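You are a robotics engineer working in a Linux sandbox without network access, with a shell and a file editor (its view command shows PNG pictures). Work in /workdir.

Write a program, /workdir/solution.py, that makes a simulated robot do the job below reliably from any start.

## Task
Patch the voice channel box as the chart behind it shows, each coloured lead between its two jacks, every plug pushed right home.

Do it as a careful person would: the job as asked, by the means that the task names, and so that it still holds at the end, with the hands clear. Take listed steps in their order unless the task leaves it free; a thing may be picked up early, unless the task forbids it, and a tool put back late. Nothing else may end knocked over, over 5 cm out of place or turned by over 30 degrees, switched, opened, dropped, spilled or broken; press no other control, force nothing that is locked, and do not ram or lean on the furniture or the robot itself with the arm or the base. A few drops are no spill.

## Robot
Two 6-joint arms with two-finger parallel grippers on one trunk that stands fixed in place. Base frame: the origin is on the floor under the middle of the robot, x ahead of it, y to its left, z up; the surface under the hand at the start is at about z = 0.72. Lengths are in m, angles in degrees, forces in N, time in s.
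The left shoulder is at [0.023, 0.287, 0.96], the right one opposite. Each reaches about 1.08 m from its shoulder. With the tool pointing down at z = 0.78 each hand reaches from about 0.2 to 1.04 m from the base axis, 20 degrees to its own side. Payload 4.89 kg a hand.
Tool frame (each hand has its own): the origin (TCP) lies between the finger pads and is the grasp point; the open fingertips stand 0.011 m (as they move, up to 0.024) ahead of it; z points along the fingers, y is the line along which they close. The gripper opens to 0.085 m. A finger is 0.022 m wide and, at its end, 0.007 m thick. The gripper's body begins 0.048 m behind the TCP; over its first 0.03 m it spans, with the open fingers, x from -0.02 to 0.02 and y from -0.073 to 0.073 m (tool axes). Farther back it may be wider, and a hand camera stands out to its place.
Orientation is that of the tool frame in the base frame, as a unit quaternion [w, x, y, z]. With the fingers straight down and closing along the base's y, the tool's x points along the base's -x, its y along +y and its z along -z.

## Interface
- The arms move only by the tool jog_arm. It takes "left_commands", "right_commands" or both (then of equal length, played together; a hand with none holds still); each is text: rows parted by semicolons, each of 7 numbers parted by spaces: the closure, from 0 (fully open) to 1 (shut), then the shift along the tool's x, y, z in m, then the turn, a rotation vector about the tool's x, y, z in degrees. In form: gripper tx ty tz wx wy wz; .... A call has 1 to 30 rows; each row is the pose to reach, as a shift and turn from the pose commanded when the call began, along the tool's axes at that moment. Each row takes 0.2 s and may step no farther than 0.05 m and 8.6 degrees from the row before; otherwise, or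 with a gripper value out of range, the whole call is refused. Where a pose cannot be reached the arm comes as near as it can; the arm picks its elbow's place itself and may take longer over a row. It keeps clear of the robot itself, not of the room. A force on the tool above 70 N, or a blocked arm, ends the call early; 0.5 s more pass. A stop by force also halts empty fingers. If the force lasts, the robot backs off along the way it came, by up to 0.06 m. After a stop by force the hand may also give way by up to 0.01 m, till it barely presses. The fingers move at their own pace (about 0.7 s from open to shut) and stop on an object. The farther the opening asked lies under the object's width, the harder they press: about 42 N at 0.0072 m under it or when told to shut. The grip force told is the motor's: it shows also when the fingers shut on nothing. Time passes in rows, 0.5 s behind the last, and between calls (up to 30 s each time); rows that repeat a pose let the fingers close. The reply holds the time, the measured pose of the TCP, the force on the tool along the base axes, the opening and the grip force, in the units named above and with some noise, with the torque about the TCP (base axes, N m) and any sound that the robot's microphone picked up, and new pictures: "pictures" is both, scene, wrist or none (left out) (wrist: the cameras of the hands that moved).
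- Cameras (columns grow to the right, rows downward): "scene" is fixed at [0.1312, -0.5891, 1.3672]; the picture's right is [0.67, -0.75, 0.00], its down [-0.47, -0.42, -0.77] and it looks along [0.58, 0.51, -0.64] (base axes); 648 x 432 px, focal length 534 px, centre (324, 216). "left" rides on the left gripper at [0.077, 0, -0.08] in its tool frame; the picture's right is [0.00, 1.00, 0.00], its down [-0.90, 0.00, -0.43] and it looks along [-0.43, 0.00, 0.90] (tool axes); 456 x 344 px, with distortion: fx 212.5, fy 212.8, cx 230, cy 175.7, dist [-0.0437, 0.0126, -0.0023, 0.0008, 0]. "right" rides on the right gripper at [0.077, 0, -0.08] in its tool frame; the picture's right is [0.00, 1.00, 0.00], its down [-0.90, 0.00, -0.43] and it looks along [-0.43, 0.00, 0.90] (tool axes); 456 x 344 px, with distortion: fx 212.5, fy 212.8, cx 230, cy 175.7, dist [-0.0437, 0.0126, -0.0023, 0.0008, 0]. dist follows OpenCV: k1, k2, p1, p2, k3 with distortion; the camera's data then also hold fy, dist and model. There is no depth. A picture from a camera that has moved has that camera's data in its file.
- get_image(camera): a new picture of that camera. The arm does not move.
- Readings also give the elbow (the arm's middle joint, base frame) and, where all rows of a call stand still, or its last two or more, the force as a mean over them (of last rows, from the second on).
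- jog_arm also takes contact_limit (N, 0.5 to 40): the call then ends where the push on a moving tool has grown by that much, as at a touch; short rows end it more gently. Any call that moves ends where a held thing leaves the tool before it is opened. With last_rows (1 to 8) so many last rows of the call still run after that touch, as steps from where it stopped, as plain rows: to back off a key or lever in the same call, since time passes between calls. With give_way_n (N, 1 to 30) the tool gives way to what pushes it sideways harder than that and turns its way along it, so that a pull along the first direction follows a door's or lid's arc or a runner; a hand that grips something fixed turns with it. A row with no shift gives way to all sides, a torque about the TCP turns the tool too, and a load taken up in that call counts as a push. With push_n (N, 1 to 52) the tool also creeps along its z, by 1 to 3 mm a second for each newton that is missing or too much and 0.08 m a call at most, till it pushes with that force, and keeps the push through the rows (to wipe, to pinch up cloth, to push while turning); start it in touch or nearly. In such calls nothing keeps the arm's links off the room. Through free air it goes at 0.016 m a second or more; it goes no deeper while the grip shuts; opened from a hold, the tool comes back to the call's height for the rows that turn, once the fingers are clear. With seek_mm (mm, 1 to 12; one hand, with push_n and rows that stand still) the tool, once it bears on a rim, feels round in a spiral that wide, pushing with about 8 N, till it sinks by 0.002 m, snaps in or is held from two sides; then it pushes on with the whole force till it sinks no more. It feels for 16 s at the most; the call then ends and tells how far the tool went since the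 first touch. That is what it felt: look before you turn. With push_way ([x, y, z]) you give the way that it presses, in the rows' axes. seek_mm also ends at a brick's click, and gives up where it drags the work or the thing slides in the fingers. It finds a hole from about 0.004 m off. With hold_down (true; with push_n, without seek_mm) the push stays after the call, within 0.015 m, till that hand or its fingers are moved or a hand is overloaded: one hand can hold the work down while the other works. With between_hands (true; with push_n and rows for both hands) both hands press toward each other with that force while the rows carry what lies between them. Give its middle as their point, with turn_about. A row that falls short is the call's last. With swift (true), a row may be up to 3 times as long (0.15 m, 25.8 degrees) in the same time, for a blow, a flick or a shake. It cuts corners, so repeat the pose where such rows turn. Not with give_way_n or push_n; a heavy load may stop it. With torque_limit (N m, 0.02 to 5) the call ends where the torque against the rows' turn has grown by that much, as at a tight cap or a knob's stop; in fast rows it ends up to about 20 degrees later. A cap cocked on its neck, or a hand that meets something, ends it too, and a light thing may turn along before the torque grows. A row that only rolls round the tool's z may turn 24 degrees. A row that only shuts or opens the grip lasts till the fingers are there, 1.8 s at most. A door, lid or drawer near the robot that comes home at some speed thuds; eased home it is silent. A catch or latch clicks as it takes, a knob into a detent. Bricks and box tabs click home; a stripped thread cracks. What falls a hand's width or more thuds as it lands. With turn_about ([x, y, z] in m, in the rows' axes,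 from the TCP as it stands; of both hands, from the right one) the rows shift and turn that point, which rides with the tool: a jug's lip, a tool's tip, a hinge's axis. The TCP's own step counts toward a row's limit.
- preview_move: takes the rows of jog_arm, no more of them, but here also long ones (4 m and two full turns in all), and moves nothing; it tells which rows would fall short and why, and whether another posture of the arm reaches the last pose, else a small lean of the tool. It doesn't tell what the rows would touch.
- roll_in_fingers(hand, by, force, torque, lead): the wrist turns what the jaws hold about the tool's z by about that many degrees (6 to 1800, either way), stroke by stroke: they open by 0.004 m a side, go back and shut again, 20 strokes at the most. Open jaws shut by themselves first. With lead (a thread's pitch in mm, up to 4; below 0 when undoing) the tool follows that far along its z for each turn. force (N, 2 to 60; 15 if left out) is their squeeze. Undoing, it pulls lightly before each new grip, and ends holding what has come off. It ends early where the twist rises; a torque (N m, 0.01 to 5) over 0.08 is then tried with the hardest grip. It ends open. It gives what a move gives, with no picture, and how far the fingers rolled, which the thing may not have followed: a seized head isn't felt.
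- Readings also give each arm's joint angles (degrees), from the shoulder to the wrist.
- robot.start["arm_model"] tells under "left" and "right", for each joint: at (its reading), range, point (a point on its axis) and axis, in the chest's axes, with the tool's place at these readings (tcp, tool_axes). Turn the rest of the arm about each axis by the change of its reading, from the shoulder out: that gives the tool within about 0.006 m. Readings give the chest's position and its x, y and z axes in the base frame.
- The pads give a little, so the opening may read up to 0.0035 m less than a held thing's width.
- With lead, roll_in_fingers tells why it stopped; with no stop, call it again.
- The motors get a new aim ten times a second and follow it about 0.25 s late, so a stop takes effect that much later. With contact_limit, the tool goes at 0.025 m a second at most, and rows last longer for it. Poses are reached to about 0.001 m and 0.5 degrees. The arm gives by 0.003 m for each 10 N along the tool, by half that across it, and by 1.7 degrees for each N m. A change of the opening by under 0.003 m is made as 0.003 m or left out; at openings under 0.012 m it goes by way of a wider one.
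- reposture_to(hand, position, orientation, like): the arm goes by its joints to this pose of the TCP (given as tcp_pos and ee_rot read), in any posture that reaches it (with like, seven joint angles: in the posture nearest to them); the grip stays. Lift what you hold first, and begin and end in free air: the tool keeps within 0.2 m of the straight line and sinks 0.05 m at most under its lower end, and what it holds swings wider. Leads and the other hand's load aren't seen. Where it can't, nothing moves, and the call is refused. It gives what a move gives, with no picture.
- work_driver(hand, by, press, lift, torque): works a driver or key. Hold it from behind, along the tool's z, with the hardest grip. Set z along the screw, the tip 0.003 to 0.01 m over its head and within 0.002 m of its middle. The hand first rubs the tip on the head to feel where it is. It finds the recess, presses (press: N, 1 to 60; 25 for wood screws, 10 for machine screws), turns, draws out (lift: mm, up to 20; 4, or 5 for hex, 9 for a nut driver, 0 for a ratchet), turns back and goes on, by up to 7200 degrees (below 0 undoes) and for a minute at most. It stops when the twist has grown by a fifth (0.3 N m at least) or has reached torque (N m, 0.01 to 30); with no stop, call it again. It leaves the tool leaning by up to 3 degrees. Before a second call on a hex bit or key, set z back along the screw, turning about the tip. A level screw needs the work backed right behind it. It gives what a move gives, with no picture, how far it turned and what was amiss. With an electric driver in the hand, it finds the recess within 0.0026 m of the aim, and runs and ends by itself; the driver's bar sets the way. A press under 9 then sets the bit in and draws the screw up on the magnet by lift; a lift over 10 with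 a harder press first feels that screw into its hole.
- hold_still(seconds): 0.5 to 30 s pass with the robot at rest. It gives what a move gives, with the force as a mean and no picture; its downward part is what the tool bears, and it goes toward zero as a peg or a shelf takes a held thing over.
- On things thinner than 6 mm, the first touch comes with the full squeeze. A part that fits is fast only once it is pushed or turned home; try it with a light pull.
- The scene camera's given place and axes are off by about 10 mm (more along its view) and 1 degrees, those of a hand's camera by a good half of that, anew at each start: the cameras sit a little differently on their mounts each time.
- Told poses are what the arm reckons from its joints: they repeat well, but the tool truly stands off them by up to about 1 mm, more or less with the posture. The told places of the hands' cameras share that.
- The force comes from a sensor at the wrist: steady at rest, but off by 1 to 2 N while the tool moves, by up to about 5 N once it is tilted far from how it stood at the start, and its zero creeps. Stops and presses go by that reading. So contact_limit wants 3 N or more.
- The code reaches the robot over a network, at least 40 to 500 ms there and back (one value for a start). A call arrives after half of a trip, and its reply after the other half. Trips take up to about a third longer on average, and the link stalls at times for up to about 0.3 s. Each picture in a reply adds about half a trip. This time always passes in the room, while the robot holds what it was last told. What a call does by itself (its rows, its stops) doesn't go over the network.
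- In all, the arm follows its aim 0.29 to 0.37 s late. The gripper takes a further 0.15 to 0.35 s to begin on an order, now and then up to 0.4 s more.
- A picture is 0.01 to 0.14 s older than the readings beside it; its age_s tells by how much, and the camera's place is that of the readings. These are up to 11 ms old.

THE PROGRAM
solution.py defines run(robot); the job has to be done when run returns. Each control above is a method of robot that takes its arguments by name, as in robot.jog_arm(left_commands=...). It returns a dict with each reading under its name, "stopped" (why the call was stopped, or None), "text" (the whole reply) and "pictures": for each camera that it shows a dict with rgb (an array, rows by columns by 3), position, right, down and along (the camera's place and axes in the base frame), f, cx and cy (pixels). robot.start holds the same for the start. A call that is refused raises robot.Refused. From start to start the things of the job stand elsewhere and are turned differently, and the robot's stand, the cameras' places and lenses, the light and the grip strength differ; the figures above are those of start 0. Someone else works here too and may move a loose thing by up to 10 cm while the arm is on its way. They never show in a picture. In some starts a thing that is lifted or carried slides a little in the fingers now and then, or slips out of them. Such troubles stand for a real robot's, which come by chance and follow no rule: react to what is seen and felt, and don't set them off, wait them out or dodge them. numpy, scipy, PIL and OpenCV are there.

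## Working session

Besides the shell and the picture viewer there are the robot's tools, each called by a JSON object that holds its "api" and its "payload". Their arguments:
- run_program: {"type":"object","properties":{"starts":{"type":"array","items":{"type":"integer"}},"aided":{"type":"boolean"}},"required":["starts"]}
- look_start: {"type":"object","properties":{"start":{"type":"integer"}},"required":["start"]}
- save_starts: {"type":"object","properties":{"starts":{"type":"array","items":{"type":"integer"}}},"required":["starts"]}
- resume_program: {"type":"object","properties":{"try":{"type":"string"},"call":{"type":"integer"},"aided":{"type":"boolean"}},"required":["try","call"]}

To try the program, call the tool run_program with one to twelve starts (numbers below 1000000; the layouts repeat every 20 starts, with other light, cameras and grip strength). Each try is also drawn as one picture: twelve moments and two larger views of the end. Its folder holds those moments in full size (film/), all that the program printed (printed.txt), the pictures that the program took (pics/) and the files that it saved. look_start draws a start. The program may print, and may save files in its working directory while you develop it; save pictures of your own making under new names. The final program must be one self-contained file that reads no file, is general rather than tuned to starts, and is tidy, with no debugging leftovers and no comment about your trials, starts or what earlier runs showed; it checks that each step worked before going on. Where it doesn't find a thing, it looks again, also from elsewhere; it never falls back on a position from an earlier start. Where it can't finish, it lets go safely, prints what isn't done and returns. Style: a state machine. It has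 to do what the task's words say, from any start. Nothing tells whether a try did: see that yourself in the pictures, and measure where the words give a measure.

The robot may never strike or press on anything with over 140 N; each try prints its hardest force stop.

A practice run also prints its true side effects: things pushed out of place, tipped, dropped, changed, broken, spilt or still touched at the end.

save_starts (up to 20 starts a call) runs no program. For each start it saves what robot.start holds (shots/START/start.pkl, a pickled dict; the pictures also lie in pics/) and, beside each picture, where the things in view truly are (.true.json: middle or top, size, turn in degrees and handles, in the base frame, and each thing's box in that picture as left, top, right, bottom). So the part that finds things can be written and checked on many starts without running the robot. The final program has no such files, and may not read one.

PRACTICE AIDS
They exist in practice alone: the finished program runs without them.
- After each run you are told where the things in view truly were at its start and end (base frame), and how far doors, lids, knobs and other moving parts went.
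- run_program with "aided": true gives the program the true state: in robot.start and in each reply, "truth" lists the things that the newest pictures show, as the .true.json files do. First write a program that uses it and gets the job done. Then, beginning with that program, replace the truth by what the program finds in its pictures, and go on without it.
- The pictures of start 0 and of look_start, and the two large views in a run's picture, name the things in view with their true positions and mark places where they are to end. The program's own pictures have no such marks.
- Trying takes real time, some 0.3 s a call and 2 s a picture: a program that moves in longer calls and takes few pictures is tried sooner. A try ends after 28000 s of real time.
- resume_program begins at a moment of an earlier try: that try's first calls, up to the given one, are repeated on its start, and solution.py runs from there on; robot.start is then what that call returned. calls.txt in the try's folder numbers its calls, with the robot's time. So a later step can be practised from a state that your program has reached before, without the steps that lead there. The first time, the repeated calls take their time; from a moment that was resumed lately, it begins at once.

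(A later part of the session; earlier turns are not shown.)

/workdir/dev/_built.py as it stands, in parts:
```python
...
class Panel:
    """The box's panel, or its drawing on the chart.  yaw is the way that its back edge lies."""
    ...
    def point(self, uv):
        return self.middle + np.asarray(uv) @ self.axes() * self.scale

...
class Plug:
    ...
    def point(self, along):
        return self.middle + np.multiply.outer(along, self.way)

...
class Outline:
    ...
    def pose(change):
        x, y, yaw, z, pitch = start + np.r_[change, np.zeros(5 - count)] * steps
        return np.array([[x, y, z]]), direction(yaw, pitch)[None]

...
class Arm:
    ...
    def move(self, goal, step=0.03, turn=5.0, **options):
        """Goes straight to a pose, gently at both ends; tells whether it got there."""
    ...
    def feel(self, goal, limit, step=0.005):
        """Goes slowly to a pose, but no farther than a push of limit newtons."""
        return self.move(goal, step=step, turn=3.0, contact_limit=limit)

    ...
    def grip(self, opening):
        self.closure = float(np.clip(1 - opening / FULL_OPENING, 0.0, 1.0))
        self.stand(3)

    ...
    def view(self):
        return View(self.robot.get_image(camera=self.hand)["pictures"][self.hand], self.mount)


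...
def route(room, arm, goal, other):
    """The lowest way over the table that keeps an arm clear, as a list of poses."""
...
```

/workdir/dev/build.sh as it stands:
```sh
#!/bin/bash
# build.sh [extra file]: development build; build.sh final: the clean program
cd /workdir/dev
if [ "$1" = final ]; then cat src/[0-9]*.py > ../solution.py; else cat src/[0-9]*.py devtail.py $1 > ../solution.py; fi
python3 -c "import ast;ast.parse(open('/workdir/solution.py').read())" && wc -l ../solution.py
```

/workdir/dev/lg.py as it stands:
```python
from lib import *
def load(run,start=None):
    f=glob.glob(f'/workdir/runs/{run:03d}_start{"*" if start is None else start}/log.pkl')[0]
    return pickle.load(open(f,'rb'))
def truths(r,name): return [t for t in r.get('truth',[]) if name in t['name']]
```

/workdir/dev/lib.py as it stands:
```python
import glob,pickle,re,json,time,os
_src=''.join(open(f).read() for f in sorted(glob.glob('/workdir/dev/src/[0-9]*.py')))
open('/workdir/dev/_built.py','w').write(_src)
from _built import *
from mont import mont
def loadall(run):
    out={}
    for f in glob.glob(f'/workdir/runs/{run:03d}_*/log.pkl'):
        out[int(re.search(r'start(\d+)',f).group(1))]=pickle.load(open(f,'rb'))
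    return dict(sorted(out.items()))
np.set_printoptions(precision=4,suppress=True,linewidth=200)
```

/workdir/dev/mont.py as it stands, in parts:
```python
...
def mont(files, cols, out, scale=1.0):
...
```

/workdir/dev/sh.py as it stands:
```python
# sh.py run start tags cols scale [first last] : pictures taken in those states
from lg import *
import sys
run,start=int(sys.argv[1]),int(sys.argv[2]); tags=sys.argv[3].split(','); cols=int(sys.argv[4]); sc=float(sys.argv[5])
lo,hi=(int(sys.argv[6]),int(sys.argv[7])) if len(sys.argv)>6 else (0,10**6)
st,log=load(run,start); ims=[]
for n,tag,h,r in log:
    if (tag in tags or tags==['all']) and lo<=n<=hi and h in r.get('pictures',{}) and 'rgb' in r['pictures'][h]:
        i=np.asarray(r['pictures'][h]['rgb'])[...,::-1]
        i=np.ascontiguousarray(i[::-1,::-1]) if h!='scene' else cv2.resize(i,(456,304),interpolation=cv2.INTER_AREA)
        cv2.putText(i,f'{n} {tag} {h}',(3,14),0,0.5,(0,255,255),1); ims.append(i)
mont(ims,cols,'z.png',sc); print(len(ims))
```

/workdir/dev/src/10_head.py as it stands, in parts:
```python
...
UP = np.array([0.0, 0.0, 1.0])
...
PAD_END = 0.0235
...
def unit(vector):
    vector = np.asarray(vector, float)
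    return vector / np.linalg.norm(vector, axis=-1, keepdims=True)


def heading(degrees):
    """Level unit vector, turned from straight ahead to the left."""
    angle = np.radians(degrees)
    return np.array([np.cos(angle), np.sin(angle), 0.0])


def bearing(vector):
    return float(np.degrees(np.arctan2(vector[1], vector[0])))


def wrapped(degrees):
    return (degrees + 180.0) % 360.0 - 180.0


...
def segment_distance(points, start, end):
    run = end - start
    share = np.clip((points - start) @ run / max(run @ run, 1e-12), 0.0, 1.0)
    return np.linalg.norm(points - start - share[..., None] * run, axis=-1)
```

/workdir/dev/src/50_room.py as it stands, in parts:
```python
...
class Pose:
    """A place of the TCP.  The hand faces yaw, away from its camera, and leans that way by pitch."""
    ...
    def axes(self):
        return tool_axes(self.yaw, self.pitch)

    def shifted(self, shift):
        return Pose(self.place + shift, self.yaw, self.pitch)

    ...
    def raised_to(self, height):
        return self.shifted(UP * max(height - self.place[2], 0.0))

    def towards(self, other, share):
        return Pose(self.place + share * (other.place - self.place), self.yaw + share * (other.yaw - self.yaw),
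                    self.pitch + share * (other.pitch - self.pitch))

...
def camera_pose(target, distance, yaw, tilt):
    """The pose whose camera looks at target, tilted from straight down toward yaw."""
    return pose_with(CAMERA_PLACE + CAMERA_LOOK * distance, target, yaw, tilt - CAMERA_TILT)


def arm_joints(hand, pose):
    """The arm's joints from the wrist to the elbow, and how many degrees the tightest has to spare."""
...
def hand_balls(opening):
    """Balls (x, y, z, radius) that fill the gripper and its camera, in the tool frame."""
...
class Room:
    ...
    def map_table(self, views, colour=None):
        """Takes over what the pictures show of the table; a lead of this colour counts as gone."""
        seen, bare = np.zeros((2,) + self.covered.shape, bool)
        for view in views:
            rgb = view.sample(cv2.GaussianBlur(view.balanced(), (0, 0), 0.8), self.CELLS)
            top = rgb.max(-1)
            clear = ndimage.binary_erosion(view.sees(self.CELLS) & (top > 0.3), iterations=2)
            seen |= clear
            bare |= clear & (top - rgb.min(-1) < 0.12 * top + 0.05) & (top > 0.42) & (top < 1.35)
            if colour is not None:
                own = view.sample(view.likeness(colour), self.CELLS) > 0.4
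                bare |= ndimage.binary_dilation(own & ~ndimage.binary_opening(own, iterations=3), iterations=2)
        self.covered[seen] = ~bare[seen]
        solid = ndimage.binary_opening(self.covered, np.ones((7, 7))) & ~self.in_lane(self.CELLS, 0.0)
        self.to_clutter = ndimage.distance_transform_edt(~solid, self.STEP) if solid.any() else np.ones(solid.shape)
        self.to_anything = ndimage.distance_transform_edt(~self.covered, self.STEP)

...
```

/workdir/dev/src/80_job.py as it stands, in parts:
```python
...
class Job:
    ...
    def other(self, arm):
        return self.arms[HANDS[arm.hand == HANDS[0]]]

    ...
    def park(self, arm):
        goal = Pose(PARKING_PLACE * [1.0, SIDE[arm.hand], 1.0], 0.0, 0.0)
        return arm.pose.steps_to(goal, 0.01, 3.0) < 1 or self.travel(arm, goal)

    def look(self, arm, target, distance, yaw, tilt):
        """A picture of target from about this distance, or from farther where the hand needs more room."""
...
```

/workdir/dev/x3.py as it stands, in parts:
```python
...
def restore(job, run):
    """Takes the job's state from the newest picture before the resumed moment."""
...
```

{"api": "run_program", "payload": {"starts": [1,2,3,5], "aided": true}}

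```text
start 1: the program ran to its end; ended at 1112 s after 453 calls; force stops 0; side effects: none; picture: runs/021_start1/film.png
truly, at the start (base frame, m): red jumper lead middle [0.692, 0.177, 0.723]; red jumper plug middle [0.574, 0.188, 0.727], turned -115.0 degrees; red jumper plug middle [0.59, 0.221, 0.727], turned -115.0 degrees; yellow jumper lead middle [0.668, -0.225, 0.723]; yellow jumper plug middle [0.561, -0.178, 0.727], turned -105.0 degrees; yellow jumper plug middle [0.552, -0.213, 0.727], turned -105.0 degrees; white jumper lead middle [0.875, 0.243, 0.723]; white jumper plug middle [0.769, 0.29, 0.727], turned -123.0 degrees; white jumper plug middle [0.789, 0.32, 0.727], turned -123.0 degrees; blue jumper lead middle [0.633, -0.118, 0.723]; blue jumper plug middle [0.527, -0.074, 0.727], turned -80.0 degrees; blue jumper plug middle [0.533, -0.109, 0.727], turned -80.0 degrees; low diffuser block middle [0.635, 0.425, 0.747], turned -87.0 degrees; low diffuser block middle [0.71, 0.425, 0.747], turned -88.0 degrees; tall diffuser block middle [0.785, 0.425, 0.772], turned -94.0 degrees; medium diffuser block middle [0.71, 0.5, 0.76], turned -87.0 degrees
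truly, at the end (base frame, m): red jumper lead middle [0.66, 0.089, 0.804]; red jumper plug middle [0.712, 0.113, 0.772], turned -76.0 degrees; red jumper plug middle [0.682, 0.026, 0.771], turned -127.0 degrees; yellow jumper lead middle [0.698, -0.02, 0.879]; yellow jumper plug middle [0.693, -0.055, 0.772], turned 69.0 degrees; yellow jumper plug middle [0.724, 0.032, 0.772], turned -128.0 degrees; white jumper lead middle [0.691, -0.073, 0.82]; white jumper plug middle [0.735, -0.049, 0.772], turned -108.0 degrees; white jumper plug middle [0.688, -0.015, 0.772], turned -129.0 degrees; blue jumper lead middle [0.699, -0.053, 0.804]; blue jumper plug middle [0.729, -0.009, 0.772], turned -42.0 degrees; blue jumper plug middle [0.699, -0.096, 0.772], turned 132.0 degrees; hinge post middle [0.501, -0.477, 0.741], turned -90.0 degrees; china door knob middle [0.42, -0.55, 0.733], turned -90.0 degrees; frame thumb nut middle [0.42, -0.615, 0.727], turned -90.0 degrees; low diffuser block middle [0.635, 0.425, 0.747], turned -87.0 degrees
proud r[0, -1] home 8 t 1112 locate 9 stage 1

start 2: the program ran to its end; ended at 1806 s after 830 calls; force stops 0; side effects: none; picture: runs/021_start2/film.png
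truly, at the start (base frame, m): red jumper lead middle [0.769, 0.211, 0.723]; red jumper plug middle [0.661, 0.216, 0.727], turned -124.0 degrees; red jumper plug middle [0.681, 0.245, 0.727], turned -124.0 degrees; yellow jumper lead middle [0.806, -0.269, 0.723]; yellow jumper plug middle [0.693, -0.294, 0.727], turned -68.0 degrees; yellow jumper plug middle [0.706, -0.328, 0.727], turned -68.0 degrees; white jumper lead middle [0.721, 0.297, 0.723]; white jumper plug middle [0.604, 0.304, 0.727], turned -102.0 degrees; white jumper plug middle [0.612, 0.339, 0.727], turned -102.0 degrees; blue jumper lead middle [0.564, -0.143, 0.723]; blue jumper plug middle [0.486, -0.056, 0.727], turned -129.0 degrees; blue jumper plug middle [0.464, -0.084, 0.727], turned -129.0 degrees; tall diffuser block middle [0.735, 0.425, 0.772], turned -94.0 degrees; low diffuser block middle [0.66, 0.425, 0.747], turned -88.0 degrees; low diffuser block middle [0.585, 0.425, 0.747], turned -87.0 degrees; medium diffuser block middle [0.66, 0.5, 0.76], turned -87.0 degrees
truly, at the end (base frame, m): red jumper lead middle [0.584, 0.218, 0.724]; red jumper plug middle [0.507, 0.242, 0.727], turned -144.0 degrees; red jumper plug middle [0.482, 0.226, 0.727], turned -111.0 degrees; yellow jumper lead middle [0.615, 0.033, 0.877]; yellow jumper plug middle [0.603, -0.006, 0.774], turned 24.0 degrees; yellow jumper plug middle [0.673, 0.054, 0.773], turned -154.0 degrees; white jumper lead middle [0.582, -0.057, 0.762]; white jumper plug middle [0.641, -0.022, 0.774], turned -128.0 degrees; white jumper plug middle [0.574, -0.195, 0.727], turned 9.0 degrees; blue jumper lead middle [0.468, 0.394, 0.736]; blue jumper plug middle [0.398, 0.292, 0.727], turned -31.0 degrees; hinge post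 middle [0.451, -0.477, 0.741], turned -90.0 degrees; china door knob middle [0.37, -0.55, 0.733], turned -90.0 degrees; low diffuser block middle [0.585, 0.425, 0.747], turned -87.0 degrees; short diffuser block middle [0.585, 0.5, 0.735], turned -94.0 degrees; frame thumb nut middle [0.37, -0.615, 0.727], turned -90.0 degrees
proud r[-45, -45] y[2, 1] w[2, -45] b[-45, -45] home 5 t 1806 locate 17 regrip 1 measure_box 3 stage 2

start 3: the program ran to its end; ended at 202 s after 77 calls; force stops 1, the hardest at 565 N; side effects: channel is still touched; picture: runs/021_start3/film.png
truly, at the start (base frame, m): red jumper lead middle [0.689, 0.175, 0.723]; red jumper plug middle [0.573, 0.16, 0.727], turned -91.0 degrees; red jumper plug middle [0.574, 0.196, 0.727], turned -91.0 degrees; yellow jumper lead middle [0.766, -0.402, 0.723]; yellow jumper plug middle [0.668, -0.339, 0.727], turned -113.0 degrees; yellow jumper plug middle [0.654, -0.372, 0.727], turned -113.0 degrees; white jumper lead middle [0.779, 0.306, 0.723]; white jumper plug middle [0.665, 0.281, 0.727], turned -87.0 degrees; white jumper plug middle [0.663, 0.317, 0.727], turned -87.0 degrees; blue jumper lead middle [0.633, -0.199, 0.723]; blue jumper plug middle [0.52, -0.206, 0.727], turned -50.0 degrees; blue jumper plug middle [0.543, -0.233, 0.727], turned -50.0 degrees; low diffuser block middle [0.585, 0.375, 0.747], turned -87.0 degrees; voice channel box middle [0.674, -0.048, 0.743], turned -85.0 degrees; low diffuser block middle [0.66, 0.375, 0.747], turned -88.0 degrees; tall diffuser block middle [0.735, 0.375, 0.772], turned -94.0 degrees
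truly, at the end (base frame, m): red jumper lead middle [0.694, 0.167, 0.724]; red jumper plug middle [0.574, 0.16, 0.727], turned -91.0 degrees; red jumper plug middle [0.587, 0.203, 0.727], turned -98.0 degrees; yellow jumper lead middle [0.766, -0.402, 0.723]; yellow jumper plug middle [0.668, -0.339, 0.727], turned -113.0 degrees; yellow jumper plug middle [0.654, -0.372, 0.727], turned -113.0 degrees; white jumper lead middle [0.779, 0.306, 0.723]; white jumper plug middle [0.665, 0.281, 0.727], turned -87.0 degrees; white jumper plug middle [0.663, 0.317, 0.727], turned -87.0 degrees; blue jumper lead middle [0.599, -0.1, 0.767]; blue jumper plug middle [0.585, -0.201, 0.727], turned 59.0 degrees; blue jumper plug middle [0.679, -0.069, 0.771], turned -125.0 degrees; voice channel box middle [0.675, -0.048, 0.743], turned -85.0 degrees; low diffuser block middle [0.585, 0.375, 0.747], turned -87.0 degrees; low diffuser block middle [0.66, 0.375, 0.747], turned -88.0 degrees; tall diffuser block middle [0.735, 0.375, 0.772], turned -94.0 degrees
^^^^^^^^^^^^^^^^^^^^^^^^^^^^^^^^^^^^^^^^^^^^
  File "solution.py", line 748, in jog
    self.take(self.robot.jog_arm(**{f"{self.hand}_commands": text}, **options))
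              ~~~~~~~~~~~~~~~~~~^^^^^^^^^^^^^^^^^^^^^^^^^^^^^^^^^^^^^^^^^^^^^^
  File "solution.py", line 1379, in jog_arm
    rep = s.r.jog_arm(**k); s.n += 1; s.clock = rep['clock']
           ~~~~~~~~~~~~^^
Refused: row 1 steps farther than a row can; nothing moved

proud r[-45, -45] y[-45, -45] w[-45, -45] b[-45, 0] home 1 t 199 locate 1

start 5: the program ran to its end; ended at 1954 s after 726 calls; force stops 0; side effects: none; picture: runs/021_start5/film.png
truly, at the start (base frame, m): red jumper lead middle [0.661, 0.218, 0.723]; red jumper plug middle [0.572, 0.155, 0.727], turned -51.0 degrees; red jumper plug middle [0.549, 0.183, 0.727], turned -51.0 degrees; yellow jumper lead middle [0.814, -0.395, 0.723]; yellow jumper plug middle [0.702, -0.365, 0.727], turned -96.0 degrees; yellow jumper plug middle [0.698, -0.401, 0.727], turned -96.0 degrees; white jumper lead middle [0.812, 0.297, 0.723]; white jumper plug middle [0.704, 0.256, 0.727], turned -78.0 degrees; white jumper plug middle [0.696, 0.291, 0.727], turned -78.0 degrees; blue jumper lead middle [0.624, -0.158, 0.724]; blue jumper plug middle [0.537, -0.101, 0.727], turned -75.0 degrees; blue jumper plug middle [0.546, -0.135, 0.727], turned -75.0 degrees; tall diffuser block middle [0.785, 0.375, 0.772], turned -94.0 degrees; low diffuser block middle [0.71, 0.375, 0.747], turned -88.0 degrees; low diffuser block middle [0.635, 0.375, 0.747], turned -87.0 degrees; medium diffuser block middle [0.71, 0.45, 0.76], turned -87.0 degrees
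truly, at the end (base frame, m): red jumper lead middle [0.673, 0.058, 0.832]; red jumper plug middle [0.683, -0.011, 0.772], turned 40.0 degrees; red jumper plug middle [0.736, 0.064, 0.772], turned -92.0 degrees; yellow jumper lead middle [0.675, -0.062, 0.876]; yellow jumper plug middle [0.672, -0.092, 0.776], turned 127.0 degrees; yellow jumper plug middle [0.725, -0.017, 0.772], turned -144.0 degrees; white jumper lead middle [0.669, -0.106, 0.812]; white jumper plug middle [0.713, -0.098, 0.776], turned -110.0 degrees; white jumper plug middle [0.678, -0.051, 0.772], turned 131.0 degrees; blue jumper lead middle [0.68, -0.092, 0.782]; blue jumper plug middle [0.719, -0.058, 0.772], turned -136.0 degrees; blue jumper plug middle [0.666, -0.132, 0.772], turned 120.0 degrees; hinge post middle [0.501, -0.527, 0.741], turned -90.0 degrees; china door knob middle [0.42, -0.6, 0.733], turned -90.0 degrees; low diffuser block middle [0.635, 0.375, 0.747], turned -87.0 degrees; short diffuser block middle [0.635, 0.45, 0.735], turned -94.0 degrees
proud y[4, 0] w[4, 0] home 6 t 1954 locate 12 stage 3 measure_box 5 regrip 8 reach_in 5
```

```bash
cd /workdir/dev; sed -n '/carry/,$p' ../runs/021_start3/notes.txt | cut -c1-420 | head -14; python3 - <<'E'
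from lg import *
st,log=load(21,3)
for n,tag,h,r in log[-9:]:
    if 'clock' in r: print(n,tag,h,r['clock'],{k.replace(h+'_',''):v for k,v in r.items() if k.startswith(h) and 'torque' not in k and 'open' not in k and 'allow' not in k and 'gripper' not in k and 'elbow' not in k or k not in ('truth','pictures','clock','stopped') and not k.startswith(('left','right','chest'))})
    else: print(n,tag,h,'picture')
E
```

```text
[54 120s] carry blue ('OUT', 3) 
[54 120s]     seat_and_rest turn -40 rest (0.490,-0.201,0.726 b-145 e0 s0.00) rel 70
[66 171s] enter blue ('OUT', 3) true -0.5 -1.7 42.2 tilt 0 pitch 55
[68 177s] push blue ('OUT', 3) true -0.8 0.5 25.2 tilt 0 pitch 56
[69 182s]   ! push right [0.661, -0.056, 0.7952] F [1.1, -5.4, -0.2] open 0.0133 lim 27 snap stopped in row 19 (right hand): contact
[70 182s] release blue ('OUT', 3) true -0.2 -0.3 6.2 tilt 0 pitch 58
[75 199s]   ! side right [0.656, 0.0263, 0.9176] F [174.8, -32.4, -17.7] open 0.0688 lim None  stopped in row 4 (right hand): the force on the tool passed its limit at 565 N (the readings are from after the stop)
Traceback (most recent call last):
  File "solution.py", line 1436, in run
    state = state()
  File "solution.py", line 1120, in check_box
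    view = self.look(arm, box.middle - heading(box.yaw) * 0.05, 0.36, box.yaw, 22)
  File "solution.py", line 1014, in look
    self.travel(arm, poses[int(np.argmax(gaps))])
68 enter right 177.0 {'tcp_pos': [0.6611, -0.056, 0.8157], 'ee_rot': [0.448, 0.265, 0.842, -0.141], 'force': [0.7, -4.5, 2.1], 'mean force': [0.51, -4.68, 1.89], 'joint angles': [35.7, 50.1, 0.0, 96.1, 172.5, 141.5, 57.8]}
69 push right 181.5 {'tcp_pos': [0.661, -0.056, 0.7952], 'ee_rot': [0.46, 0.266, 0.835, -0.142], 'force': [1.1, -5.4, -0.2], 'joint angles': [36.0, 53.3, 0.0, 95.4, 176.1, 143.0, 57.6], 'heard': 'snap', 'stopped in row 19 (right hand)': "the force on the tool changed by as much as was asked; the commanded pose now lies on the row's line, as far along as the tool got"}
70 release right picture
71 release right 183.7 {'tcp_pos': [0.661, -0.0561, 0.7952], 'ee_rot': [0.46, 0.266, 0.835, -0.142], 'force': [-0.1, -4.9, -0.7], 'mean force': [0.08, -5.12, -0.62], 'joint angles': [36.0, 53.3, 0.0, 95.4, 176.1, 142.9, 57.6]}
72 release right 186.8 {'tcp_pos': [0.6336, -0.0356, 0.8151], 'ee_rot': [0.47, 0.264, 0.829, -0.146], 'force': [-0.1, -5.3, -0.9], 'mean force': [0.03, -5.44, -0.96], 'joint angles': [39.3, 50.7, 0.0, 96.8, 172.0, 145.6, 61.5]}
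73 release right 191.5 {'tcp_pos': [0.5676, 0.0112, 0.8327], 'ee_rot': [0.477, 0.264, 0.825, -0.15], 'force': [0.5, -5.8, -1.1], 'mean force': [0.5, -5.56, -1.06], 'joint angles': [46.7, 46.8, 0.0, 98.1, 158.5, 149.1, 74.5]}
74 release right 196.0 {'tcp_pos': [0.534, 0.0349, 0.9011], 'ee_rot': [0.48, 0.264, 0.823, -0.151], 'force': [0.5, -5.6, -0.5], 'mean force': [0.3, -5.55, -0.85], 'joint angles': [50.5, 38.9, 0.0, 97.4, 143.7, 150.2, 81.7]}
75 side right 199.4 {'tcp_pos': [0.656, 0.0263, 0.9176], 'ee_rot': [0.651, 0.446, 0.608, -0.087], 'force': [174.8, -32.4, -17.7], 'mean force': [9.09, -0.45, -19.22], 'joint angles': [45.3, 53.9, 0.0, 79.3, 140.1, 172.3, 111.9], 'stops so far': '1, the hardest at 565 N', 'stopped in row 4 (right hand)': 'the force on the tool passed its limit at 565 N (the readings are from after the stop); the commanded pose is now the measured one'}
76 side right picture
```

View /workdir/runs/021_start3/film.png

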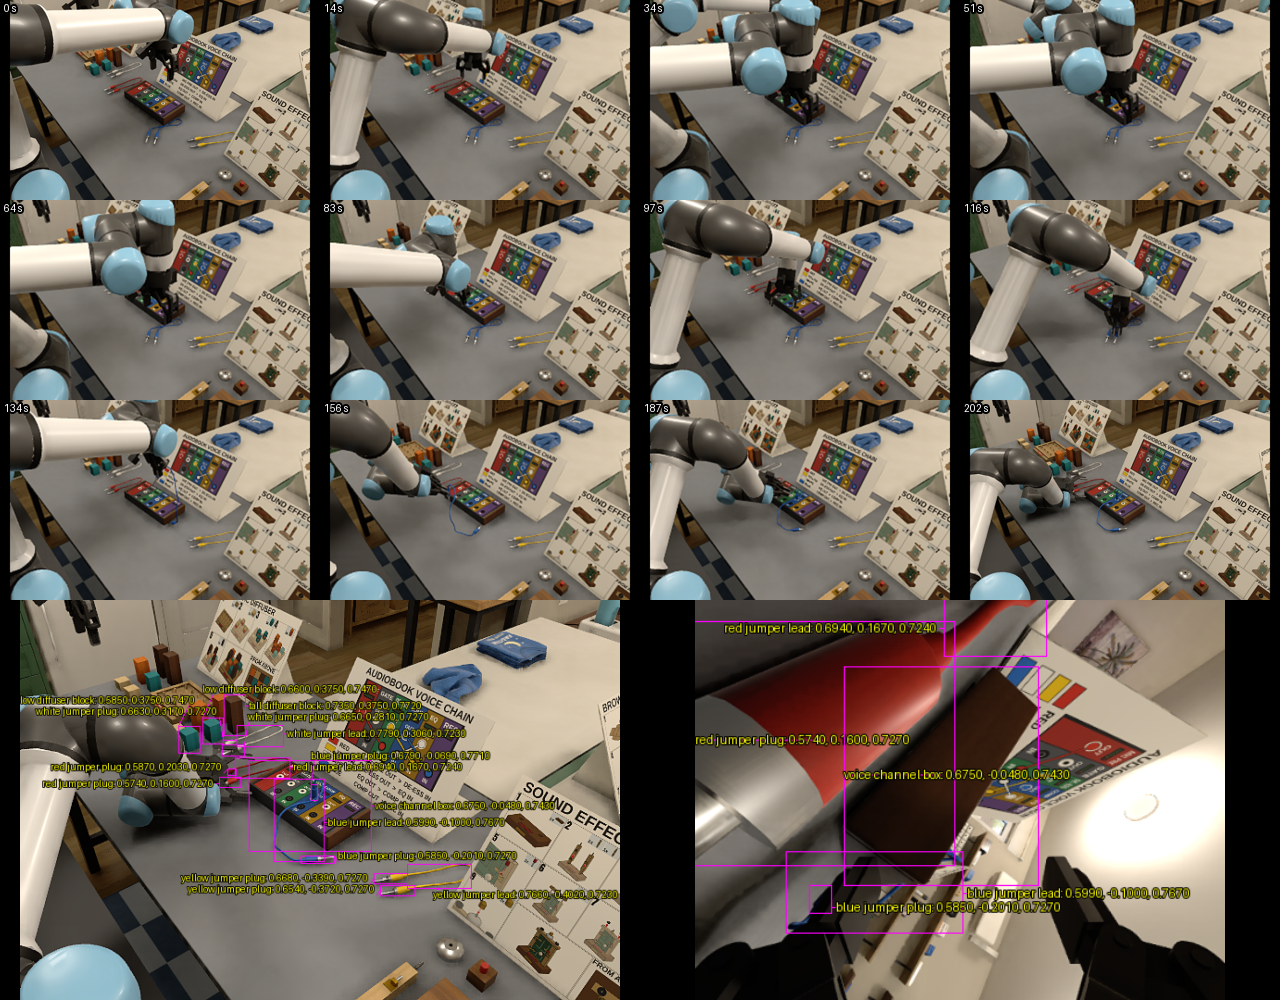

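```bash
cd /workdir/dev; tail -5 ../runs/021_start3/calls.txt; cat > t8.py <<'E'
from lg import *
def wrist_angles(hand,pose):
    (wrist,knuckle,fe,elbow),spare=arm_joints(hand,pose)
    across=unit(fe-knuckle); tool=pose.axes()[:,2]
    j5=np.degrees(np.arccos(-tool@across))
    return j5
def selfgap(hand,pose,op):
    (wrist,knuckle,fe,elbow),spare=arm_joints(hand,pose)
    b=hand_balls(op); c=pose.place+b[:,:3]@pose.axes().T
    far=b[:,2]>-0.15
    g=np.minimum(segment_distance(c,fe,elbow),9)-b[:,3]
    return g[far].min(), b[far][np.argmin(g[far])]
st,log=load(21,3)
c=log[-1][3]['ctx']; box=Panel(*c['box'])
def pose_of(r,h):
    w,x,y,z=r[h+'_ee_rot']; ax=Rotation.from_quat([x,y,z,w]).as_matrix()
    return Pose(np.array(r[h+'_tcp_pos']),wrapped(bearing(ax[:,1])-90),np.degrees(np.arctan2(-ax[2,0],-ax[2,2])))
a=pose_of(log[-3][3],'right'); g=camera_pose(box.point([0.04,0])+UP*0.07,0.27,box.yaw+20,62)
print(a,g)
for s in np.linspace(0,0.5,6):
    p=a.towards(g,s); print(round(s,2),wrist_angles('right',p),selfgap('right',p,0.085), arm_joints('right',p)[0].ravel())
for h in (0.96,1.02,1.08):
    p=a.raised_to(h); print(h,wrist_angles('right',p),selfgap('right',p,0.085))
rows=[]
for run in (14,15,21):
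  for s,(st,log) in loadall(run).items():
    for n,tag,h,r in log:
        if 'clock' in r:
            p=pose_of(r,h); rows.append((r[h+'_joint angles'][5],wrist_angles(h,p),selfgap(h,p,r[h+'_opening'])[0],r[h+'_joint angles'][4],r[h+'_joint angles'][6],run,s,n,tag,h))
for r in sorted(rows,key=lambda r:r[2])[:6]: print(r)
for r in sorted(rows,key=lambda r:-r[0])[:6]: print(r)
print(min(r[0] for r in rows),min(r[3] for r in rows),max(r[3] for r in rows))
E
python3 t8.py
```

```text
72 186.8 s jog_arm
73 191.5 s jog_arm
74 196.0 s jog_arm
75 199.4 s jog_arm
76 199.7 s get_image
Pose(place=array([0.534 , 0.0349, 0.9011]), yaw=-35.4069467405871, pitch=np.float64(60.414728911748405)) Pose(place=array([ 0.5614, -0.1433,  0.9442]), yaw=np.float64(25.14590758307372), pitch=36.5)
0.0 150.1607282042087 (np.float64(0.07370600616730727), array([-0.002 , -0.0557, -0.068 ,  0.019 ])) [ 0.3625  0.1568  1.0206  0.2996  0.0805  1.0082  0.4025 -0.0043  1.0082  0.2297 -0.214   1.2907]
0.1 146.02175076913474 (np.float64(0.07627257548594388), array([-0.002 , -0.0557, -0.068 ,  0.019 ])) [ 0.3578  0.1177  1.0336  0.2952  0.047   1.0017  0.395  -0.0414  1.0017  0.2277 -0.2305  1.3015]
0.2 140.53941609765957 (np.float64(0.08458420851203219), array([-0.002 , -0.0557, -0.068 ,  0.019 ])) [ 0.356   0.0783  1.0463  0.2945  0.0146  1.0005  0.3904 -0.078   1.0005  0.2252 -0.249   1.3122]
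0.3 134.05064007038496 (np.float64(0.09658468361270844), array([ 0.   ,  0.   , -0.14 ,  0.042])) [ 0.3571  0.0389  1.0589  0.2963 -0.0177  1.0036  0.3872 -0.1152  1.0036  0.2213 -0.2698  1.3234]
0.4 126.8280790056013 (np.float64(0.10569205262834955), array([ 0.   ,  0.   , -0.14 ,  0.042])) [ 0.3609  0.      1.0711  0.3001 -0.0499  1.0098  0.3848 -0.1529  1.0098  0.2152 -0.2924  1.3345]
0.5 119.10852872499352 (np.float64(0.11574798890002977), array([ 0.   ,  0.   , -0.14 ,  0.042])) [ 0.3673 -0.038   1.0831  0.3056 -0.0818  1.0182  0.3829 -0.1905  1.0182  0.2065 -0.3158  1.3451]
0.96 150.1607282042087 (np.float64(0.07370600616730727), array([-0.002 , -0.0557, -0.068 ,  0.019 ]))
1.02 150.1607282042087 (np.float64(0.07370600616730735), array([-0.002 , -0.0557, -0.068 ,  0.019 ]))
1.08 150.1607282042087 (np.float64(0.07370600616730735), array([-0.002 , -0.0557, -0.068 ,  0.019 ]))
(172.3, np.float64(170.50515672855093), np.float64(0.0558630650631291), 140.1, 111.9, 21, 3, 75, 'side', 'right')
(136.1, np.float64(136.11454194926577), np.float64(0.0656333805427848), 138.1, -71.4, 15, 3, 104, 'take', 'right')
(136.1, np.float64(136.11665205029288), np.float64(0.06564211101283522), 140.9, -71.4, 15, 3, 105, 'take', 'right')
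(136.1, np.float64(136.11820561933743), np.float64(0.0656485470393763), 140.5, -71.4, 15, 3, 106, 'take', 'right')
(132.2, np.float64(132.17894983089872), np.float64(0.06615726235462126), 125.2, -65.0, 15, 3, 98, 'aim', 'right')
(135.8, np.float64(135.78550323024382), np.float64(0.06688634302765264), 141.2, -72.4, 15, 3, 107, 'take', 'right')
(172.3, np.float64(170.50515672855093), np.float64(0.0558630650631291), 140.1, 111.9, 21, 3, 75, 'side', 'right')
(150.2, np.float64(150.1607282042087), np.float64(0.0785194134761682), 143.7, 81.7, 21, 3, 74, 'release', 'right')
(149.1, np.float64(149.06231818340407), np.float64(0.07902892250277499), 158.5, 74.5, 21, 3, 73, 'release', 'right')
(145.6, np.float64(145.67809749433755), np.float64(0.08266438542048637), 172.0, 61.5, 21, 3, 72, 'release', 'right')
(144.8, np.float64(144.76887289766307), np.float64(0.0840980349352268), 149.2, 74.0, 15, 3, 79, 'release', 'right')
(144.7, np.float64(144.67982946930363), np.float64(0.08419477239625217), 124.4, 91.3, 21, 5, 451, 'enter', 'right')
45.0 16.0 233.6
```

```bash
cd /workdir/dev; cat resume.py - > x3.py <<'E'
def dev_first(job):
    restore(job, 21)
    arm, box = job.arm, job.room.box; rec = job.arm.robot; rec.tag = 'x'
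    def tell(t):
        r = rec.log[-1][3]; print(t, r['right_tcp_pos'], r['right_joint angles'], r['right_force'], r['right_opening'], (r['stopped'] or '')[:50])
    g = camera_pose(box.point([0.04, 0.0]) + UP * 0.07, 0.27, box.yaw + 20, 62)
    print(route(job.room, arm, g, job.other(arm)))
    helper = job.other(arm); helper.move(camera_pose(np.array([0.42, 0.05, 0.97]), 0.33, -100, 60)); helper.view()
    for op in (0.04, 0.06, 0.085):
        arm.grip(op); tell('open')
        if arm.stopped: return None
    helper.view()
    a = arm.pose; b = route(job.room, arm, g, job.other(arm))[0]
    for s in (0.05, 0.1, 0.2, 0.3):
        arm.feel(a.towards(b, s), 5); tell(s)
        if arm.stopped: break
    helper.view()
    return None
E
./build.sh x3.py
```

```text
1496 ../solution.py
```

{"api": "resume_program", "payload": {"try": "021_start3", "call": 74, "aided": false}}

```text
start 3: the program ran to its end; ended at 212 s after 8 calls; force stops 0; side effects: none; picture: runs/022_start3/film.png
truly, at the start (base frame, m): red jumper lead middle [0.689, 0.175, 0.723]; red jumper plug middle [0.573, 0.16, 0.727], turned -91.0 degrees; red jumper plug middle [0.574, 0.196, 0.727], turned -91.0 degrees; yellow jumper lead middle [0.766, -0.402, 0.723]; yellow jumper plug middle [0.668, -0.339, 0.727], turned -113.0 degrees; yellow jumper plug middle [0.654, -0.372, 0.727], turned -113.0 degrees; white jumper lead middle [0.779, 0.306, 0.723]; white jumper plug middle [0.665, 0.281, 0.727], turned -87.0 degrees; white jumper plug middle [0.663, 0.317, 0.727], turned -87.0 degrees; blue jumper lead middle [0.633, -0.199, 0.723]; blue jumper plug middle [0.52, -0.206, 0.727], turned -50.0 degrees; blue jumper plug middle [0.543, -0.233, 0.727],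 turned -50.0 degrees; low diffuser block middle [0.585, 0.375, 0.747], turned -87.0 degrees; voice channel box middle [0.674, -0.048, 0.743], turned -85.0 degrees; low diffuser block middle [0.66, 0.375, 0.747], turned -88.0 degrees; tall diffuser block middle [0.735, 0.375, 0.772], turned -94.0 degrees
truly, at the end (base frame, m): red jumper lead middle [0.69, 0.175, 0.723]; red jumper plug middle [0.576, 0.162, 0.727], turned -94.0 degrees; red jumper plug middle [0.574, 0.196, 0.727], turned -91.0 degrees; yellow jumper lead middle [0.766, -0.402, 0.723]; yellow jumper plug middle [0.668, -0.339, 0.727], turned -113.0 degrees; yellow jumper plug middle [0.654, -0.372, 0.727], turned -113.0 degrees; blue jumper lead middle [0.599, -0.1, 0.767]; blue jumper plug middle [0.585, -0.201, 0.727], turned 59.0 degrees; blue jumper plug middle [0.678, -0.069, 0.772], turned -125.0 degrees; voice channel box middle [0.674, -0.048, 0.743], turned -85.0 degrees; voice chain chart middle [0.909, -0.105, 0.853], turned -88.0 degrees; tall diffuser block middle [0.735, 0.375, 0.772], turned -94.0 degrees; medium diffuser block middle [0.735, 0.45, 0.76], turned -88.0 degrees
[Pose(place=array([0.534 , 0.0351, 0.96  ]), yaw=-35.31255610536766, pitch=np.float64(60.43244953874891)), Pose(place=array([ 0.5614, -0.1433,  0.96  ]), yaw=np.float64(25.14590758307372), pitch=36.5), Pose(place=array([ 0.5614, -0.1433,  0.9442]), yaw=np.float64(25.14590758307372), pitch=36.5)]
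open [0.5341, 0.0351, 0.9012] [50.5, 38.9, 0.0, 97.4, 143.7, 150.2, 81.7] [0.1, -6.0, -1.0] 0.04 
open [0.5341, 0.0351, 0.9011] [50.5, 38.9, 0.0, 97.3, 143.7, 150.2, 81.7] [0.3, -6.2, -0.8] 0.0601 
open [0.5343, 0.035, 0.8994] [50.6, 39.3, 0.0, 97.3, 143.9, 150.8, 82.3] [8.3, 0.7, -4.6] 0.0853 
0.05 [0.6642, 0.0225, 0.9056] [44.7, 56.6, 0.0, 77.7, 146.2, 172.2, 112.3] [164.9, -16.9, -50.8] 0.0731 stopped in row 1 (right hand): the arm was blocked
home 1 t 210
```

```bash
cd /workdir/dev; python3 sh.py 22 3 x 3 1.2
```

```text
3
```

View /workdir/dev/z.png

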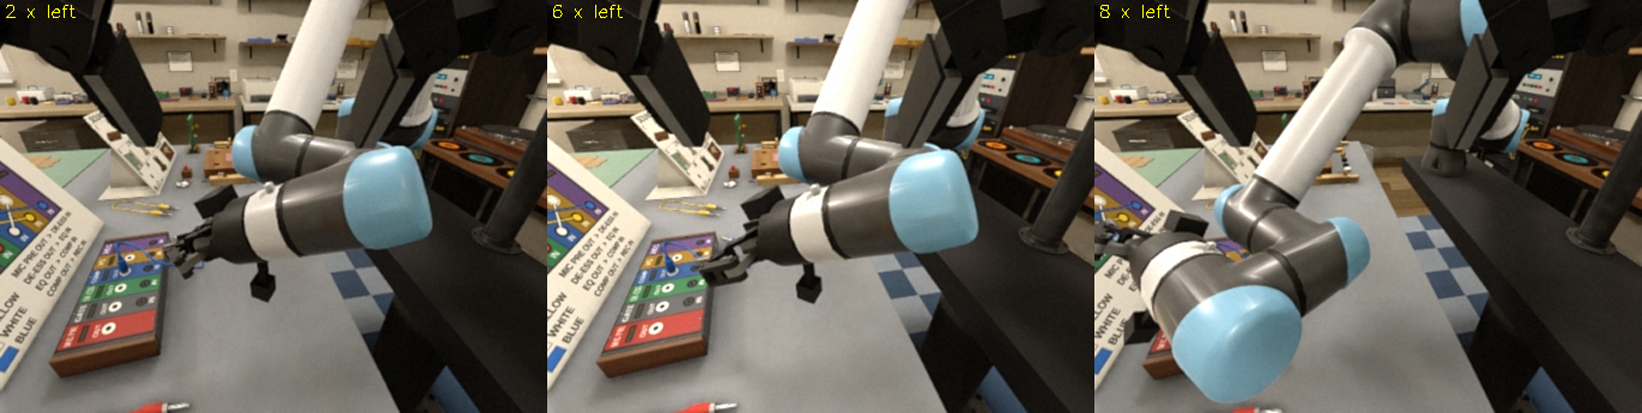

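```bash
cd /workdir/dev; for s in 2 5; do echo == $s; grep -vE "find_plugs|measure_plug|best_grasp|locate|  ! push.*snap|\] push|seat_and" ../runs/021_start$s/notes.txt | sed -e 's/stopped in row [0-9]* ([a-z]* hand)://; s/ \+/ /g' | cut -c1-150 | head -42; done; cat > sides.py <<'E'
# sides.py runs tag cols scale [starts]: pictures with that tag, one row a start
from lg import *
import sys
tag=sys.argv[2]; cols=int(sys.argv[3]); ims=[]
for run in sys.argv[1].split(','):
  for s,(st,log) in loadall(int(run)).items():
    if len(sys.argv)>5 and str(s) not in sys.argv[5].split(','): continue
    row=[]
    for n,t,h,r in log:
        if t==tag and 'ctx' in r:
            i=np.ascontiguousarray(np.asarray(r['pictures'][h]['rgb'])[::-1,::-1,::-1][60:290,90:370]); c=r['ctx']
            cv2.putText(i,f"s{s} {n} {c['colour'][0]}{c['jack'][0][0]}{c['jack'][1]}",(3,16),0,0.6,(0,255,255),2); row.append(i)
    if row: ims+=(row+[row[0]*0]*cols)[:cols]
mont(ims,cols,'z.png',float(sys.argv[4]))
E
python3 sides.py 21 side 7 0.9 1,2,5
```

```text
== 2
[0 0s] find_box None None 
[3 6s] calibrate None None 
[20 45s] read_chart None None 
[22 50s] survey None None 
[54 118s] carry blue ('OUT', 3) 
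[66 170s] enter blue ('OUT', 3) true -0.9 -0.6 42.1 tilt 1 pitch 45
[70 181s] release blue ('OUT', 3) true -0.4 0.2 5.1 tilt 0 pitch 47
[72 184s] ! release right [0.6792, -0.0075, 0.7907] F [1.7, -0.2, 2.9] open 0.0212 lim 5 contact
[101 250s] carry blue ('IN', 5) 
[101 250s] raise_arch blue ('IN', 5) 
[106 274s] ! raise_arch right [0.4084, -0.1146, 0.938] F [1.8, -0.1, -2.3] open 0.0132 lim 3 contact
[111 291s] enter blue ('IN', 5) true 2.0 -0.3 42.1 tilt 3 pitch 45
[113 296s] missed [ 0.5 0. -0.7] true 2.0 -0.3 35.1 tilt 4 pitch 46
[116 302s] missed [ 5. 0. -0.2] true 3.0 -0.2 35.1 tilt 9 pitch 51
[119 308s] missed [8.5 0. 0.7] true 4.2 -1.0 35.1 tilt 14 pitch 55
[124 320s] release blue ('IN', 5) true 0.0 -0.6 6.1 tilt 1 pitch 42
[154 388s] carry white ('OUT', 4) 
[168 448s] enter white ('OUT', 4) true 2.0 0.4 44.1 tilt 0 pitch 45
[171 458s] ! push left [0.6725, -0.0287, 0.7989] F [1.2, 0.1, -4.9] open 0.0132 lim 27 contact
[172 458s] regrip white ('OUT', 4) true 0.2 -0.4 9.1 tilt 1 pitch 46
[175 462s] grip_standing white ('OUT', 4) true 0.2 -0.4 9.1 tilt 1 pitch 45
[178 467s] release white ('OUT', 4) true 0.2 -0.4 6.1 tilt 1 pitch 47
[180 471s] ! release left [0.6597, -0.0228, 0.8129] F [3.1, -0.7, -2.5] open 0.0212 lim 5 contact
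[181 472s] ! release left [0.6567, -0.0221, 0.8131] F [3.2, -1.4, -2.6] open 0.0212 lim 4 contact
[182 474s] ! release left [0.6567, -0.0226, 0.8136] F [2.8, -1.4, -2.5] open 0.0212 lim 4 contact
[183 476s] ! side left [0.5793, 0.0484, 0.9452] F [0.2, 0.3, 0.4] open 0.0852 lim None pop, pop 
[185 481s] ! check_box left [0.3998, 0.4198, 1.0808] F [0.0, -0.2, 0.2] open 0.0852 lim None thud 
[187 485s] measure_box white ('IN', 3) 
[272 656s] ! take right [0.5539, -0.1632, 0.7781] F [-1.5, 3.1, -1.4] open 0.0144 lim 8 contact
[272 656s] let_go white ('IN', 3) 
[299 714s] ! take right [0.5578, -0.165, 0.7771] F [-1.8, 2.6, -1.0] open 0.0144 lim 8 contact
[299 714s] let_go white ('IN', 3) 
[327 773s] ! take right [0.5618, -0.1656, 0.7754] F [-1.9, 3.4, -1.2] open 0.0144 lim 8 contact
[327 773s] let_go white ('IN', 3) 
[332 789s] measure_box white ('IN', 3) 
[362 855s] ! take right [0.5666, -0.187, 0.7859] F [2.6, 3.6, -1.5] open 0.014 lim 8 contact
[362 855s] let_go white ('IN', 3) 
[368 870s] measure_box yellow ('OUT', 2) 
[395 927s] stage yellow ('OUT', 2) 
[406 977s] let_go yellow ('OUT', 2) 
[433 1034s] carry yellow ('OUT', 2) 
[445 1084s] enter yellow ('OUT', 2) true 2.5 -0.3 42.7 tilt 3 pitch 45
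== 5
[0 0s] find_box None None 
[3 7s] calibrate None None 
[20 50s] read_chart None None 
[24 59s] survey None None 
[56 135s] carry blue ('OUT', 3) 
[68 187s] enter blue ('OUT', 3) true -0.5 -0.1 43.1 tilt 1 pitch 50
[72 198s] release blue ('OUT', 3) true 0.1 0.6 7.1 tilt 1 pitch 52
[101 266s] carry blue ('IN', 5) 
[101 266s] raise_arch blue ('IN', 5) 
[105 285s] ! raise_arch right [0.4313, -0.183, 0.9377] F [3.5, 0.6, -3.3] open 0.0136 lim 3 contact
[110 303s] enter blue ('IN', 5) true -0.6 -0.3 43.1 tilt 1 pitch 45
[114 314s] release blue ('IN', 5) true 0.4 -0.1 7.1 tilt 0 pitch 47
[146 391s] stage white ('OUT', 4) 
[156 439s] let_go white ('OUT', 4) 
[161 456s] measure_box white ('OUT', 4) 
[188 523s] carry white ('OUT', 4) 
[200 577s] enter white ('OUT', 4) true 2.3 -0.2 41.2 tilt 1 pitch 45
[202 582s] missed [ 0.5 0. -2.4] true 0.9 0.3 36.2 tilt 1 pitch 46
[205 588s] missed [ 5. 0. -3.] true 2.8 1.1 36.2 tilt 4 pitch 51
[208 594s] missed [10. 0. -1.8] true 4.5 -0.4 36.2 tilt 10 pitch 57
[211 601s] missed [-3.5 0. -1.7] true 2.3 -0.2 35.2 tilt 5 pitch 41
[214 607s] missed [-7. 0. -2.9] true 0.0 -0.1 36.2 tilt 10 pitch 37
[218 620s] ! push right [0.6945, -0.0892, 0.8007] F [-2.2, -0.3, 3.0] open 0.0133 lim 27 contact
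[219 620s] regrip white ('OUT', 4) true 0.9 0.3 10.2 tilt 1 pitch 44
[222 624s] grip_standing white ('OUT', 4) true 0.0 -0.1 10.2 tilt 1 pitch 45
[224 630s] ! push right [0.6956, -0.09, 0.8013] F [0.5, -1.7, 3.7] open 0.0133 lim 27 contact
[225 630s] regrip white ('OUT', 4) true 0.9 0.3 10.2 tilt 1 pitch 46
[228 634s] grip_standing white ('OUT', 4) true 0.0 -0.1 10.2 tilt 1 pitch 45
[230 639s] ! push right [0.696, -0.0899, 0.8006] F [1.7, -1.1, 2.5] open 0.0133 lim 27 contact
[231 639s] release white ('OUT', 4) true 0.9 0.3 9.2 tilt 1 pitch 46
[264 717s] carry white ('IN', 3) 
[264 717s] raise_arch white ('IN', 3) 
[270 747s] ! raise_arch right [0.4491, 0.0544, 0.9355] F [3.4, -0.5, -3.4] open 0.014 lim 3 contact
[275 764s] enter white ('IN', 3) true 1.1 -0.3 43.2 tilt 3 pitch 50
[279 775s] release white ('IN', 3) true 1.1 -0.3 7.2 tilt 0 pitch 53
[287 797s] measure_box white ('OUT', 4) 
[292 810s] reach_in white ('OUT', 4) 
[298 831s] ! reach_in left [0.6928, -0.114, 0.809] F [-3.7, -3.1, 0.1] open 0.0269 lim 8 contact
[299 831s] release white ('OUT', 4) true -0.3 -0.2 10.3 tilt 0 pitch 45
[309 853s] measure_box white ('OUT', 4) 
[313 858s] reach_in white ('OUT', 4) 
[318 874s] ! reach_in left [0.6925, -0.1136, 0.8068] F [-3.3, -4.0, 0.5] open 0.0259 lim 8 contact
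```

View /workdir/dev/z.png

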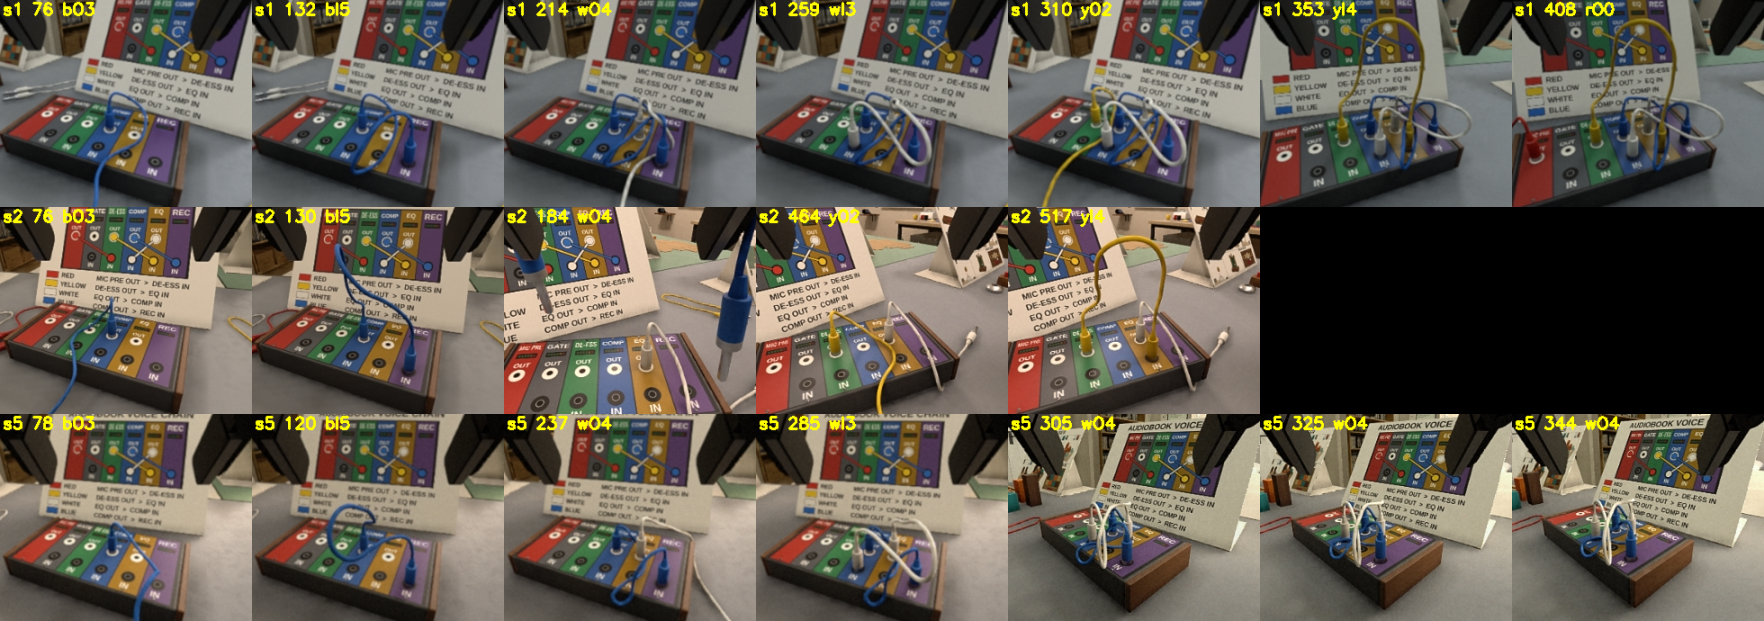

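```bash
cd /workdir/dev; grep -nE "\] (release|locate)" ../runs/015_start2/notes.txt | head -5; sed -n 112,121p ../runs/015_start2/calls.txt | tr '\n' ';'; cat resume.py - > x3.py <<'E'
def dev_first(job):
    restore(job, 15)
    job.room.seated[job.jack] = job.colour
    arm, box = job.arms['right'], job.room.box; helper = job.other(arm); rec = job.arm.robot; rec.tag = 'x'
    job.park(helper)
    def top():
        job.look(arm, box.point([0.04, 0.0]), 0.25, box.yaw, 20)
    top()
    side = camera_pose(box.point([0.05, -0.02]) + UP * 0.04, 0.30, box.yaw - 75, 68)
    helper.move(side.raised_to(1.1)); helper.move(side); helper.view()
    spot = box.point([0.032, 0.066]); yaw = box.yaw + 90
    low = Pose(spot + UP * (PAD_END + 0.0015), yaw, 0.0)
    arm.move(low.raised_to(1.0)); arm.grip(0.04); arm.feel(low.shifted(UP * 0.1), 5); arm.feel(low, 5); arm.view()
    arm.grip(0.0); print('opening', arm.opening)
    mid = box.point([0.06, 0.019]) + UP * (0.043 + 0.02)
    arm.feel(Pose(mid + UP * 0.10, yaw, 0.0), 4); helper.view()
    arm.feel(Pose(mid + UP * 0.03 + heading(box.yaw) * 0.09, yaw, 0.0), 4)
    arm.feel(Pose(mid + UP * 0.0 + heading(box.yaw) * 0.16, yaw, 0.0), 3, 0.002); print(arm.pose, arm.opening, arm.stopped); helper.view()
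    arm.grip(0.03); arm.feel(arm.pose.raised_to(1.0), 4); helper.view()
    top()
    return None
E
./build.sh x3.py
```

```text
13:[33 83s] locate blue ('OUT', 3) 
23:[69 187s] release blue ('OUT', 3) true -0.4 -0.2 6.2 tilt 1 pitch 47
24:[76 209s] locate blue ('IN', 5) 
36:[118 317s] release blue ('IN', 5) true 0.2 0.0 6.2 tilt 1 pitch 42
37:[125 338s] locate white ('OUT', 4) 
112 300.0 s jog_arm;113 301.6 s jog_arm;114 304.6 s jog_arm;115 306.0 s jog_arm;116 308.3 s jog_arm;117 312.5 s jog_arm;118 316.8 s jog_arm;119 319.0 s jog_arm;120 322.1 s jog_arm;121 326.1 s jog_arm;1499 ../solution.py
```

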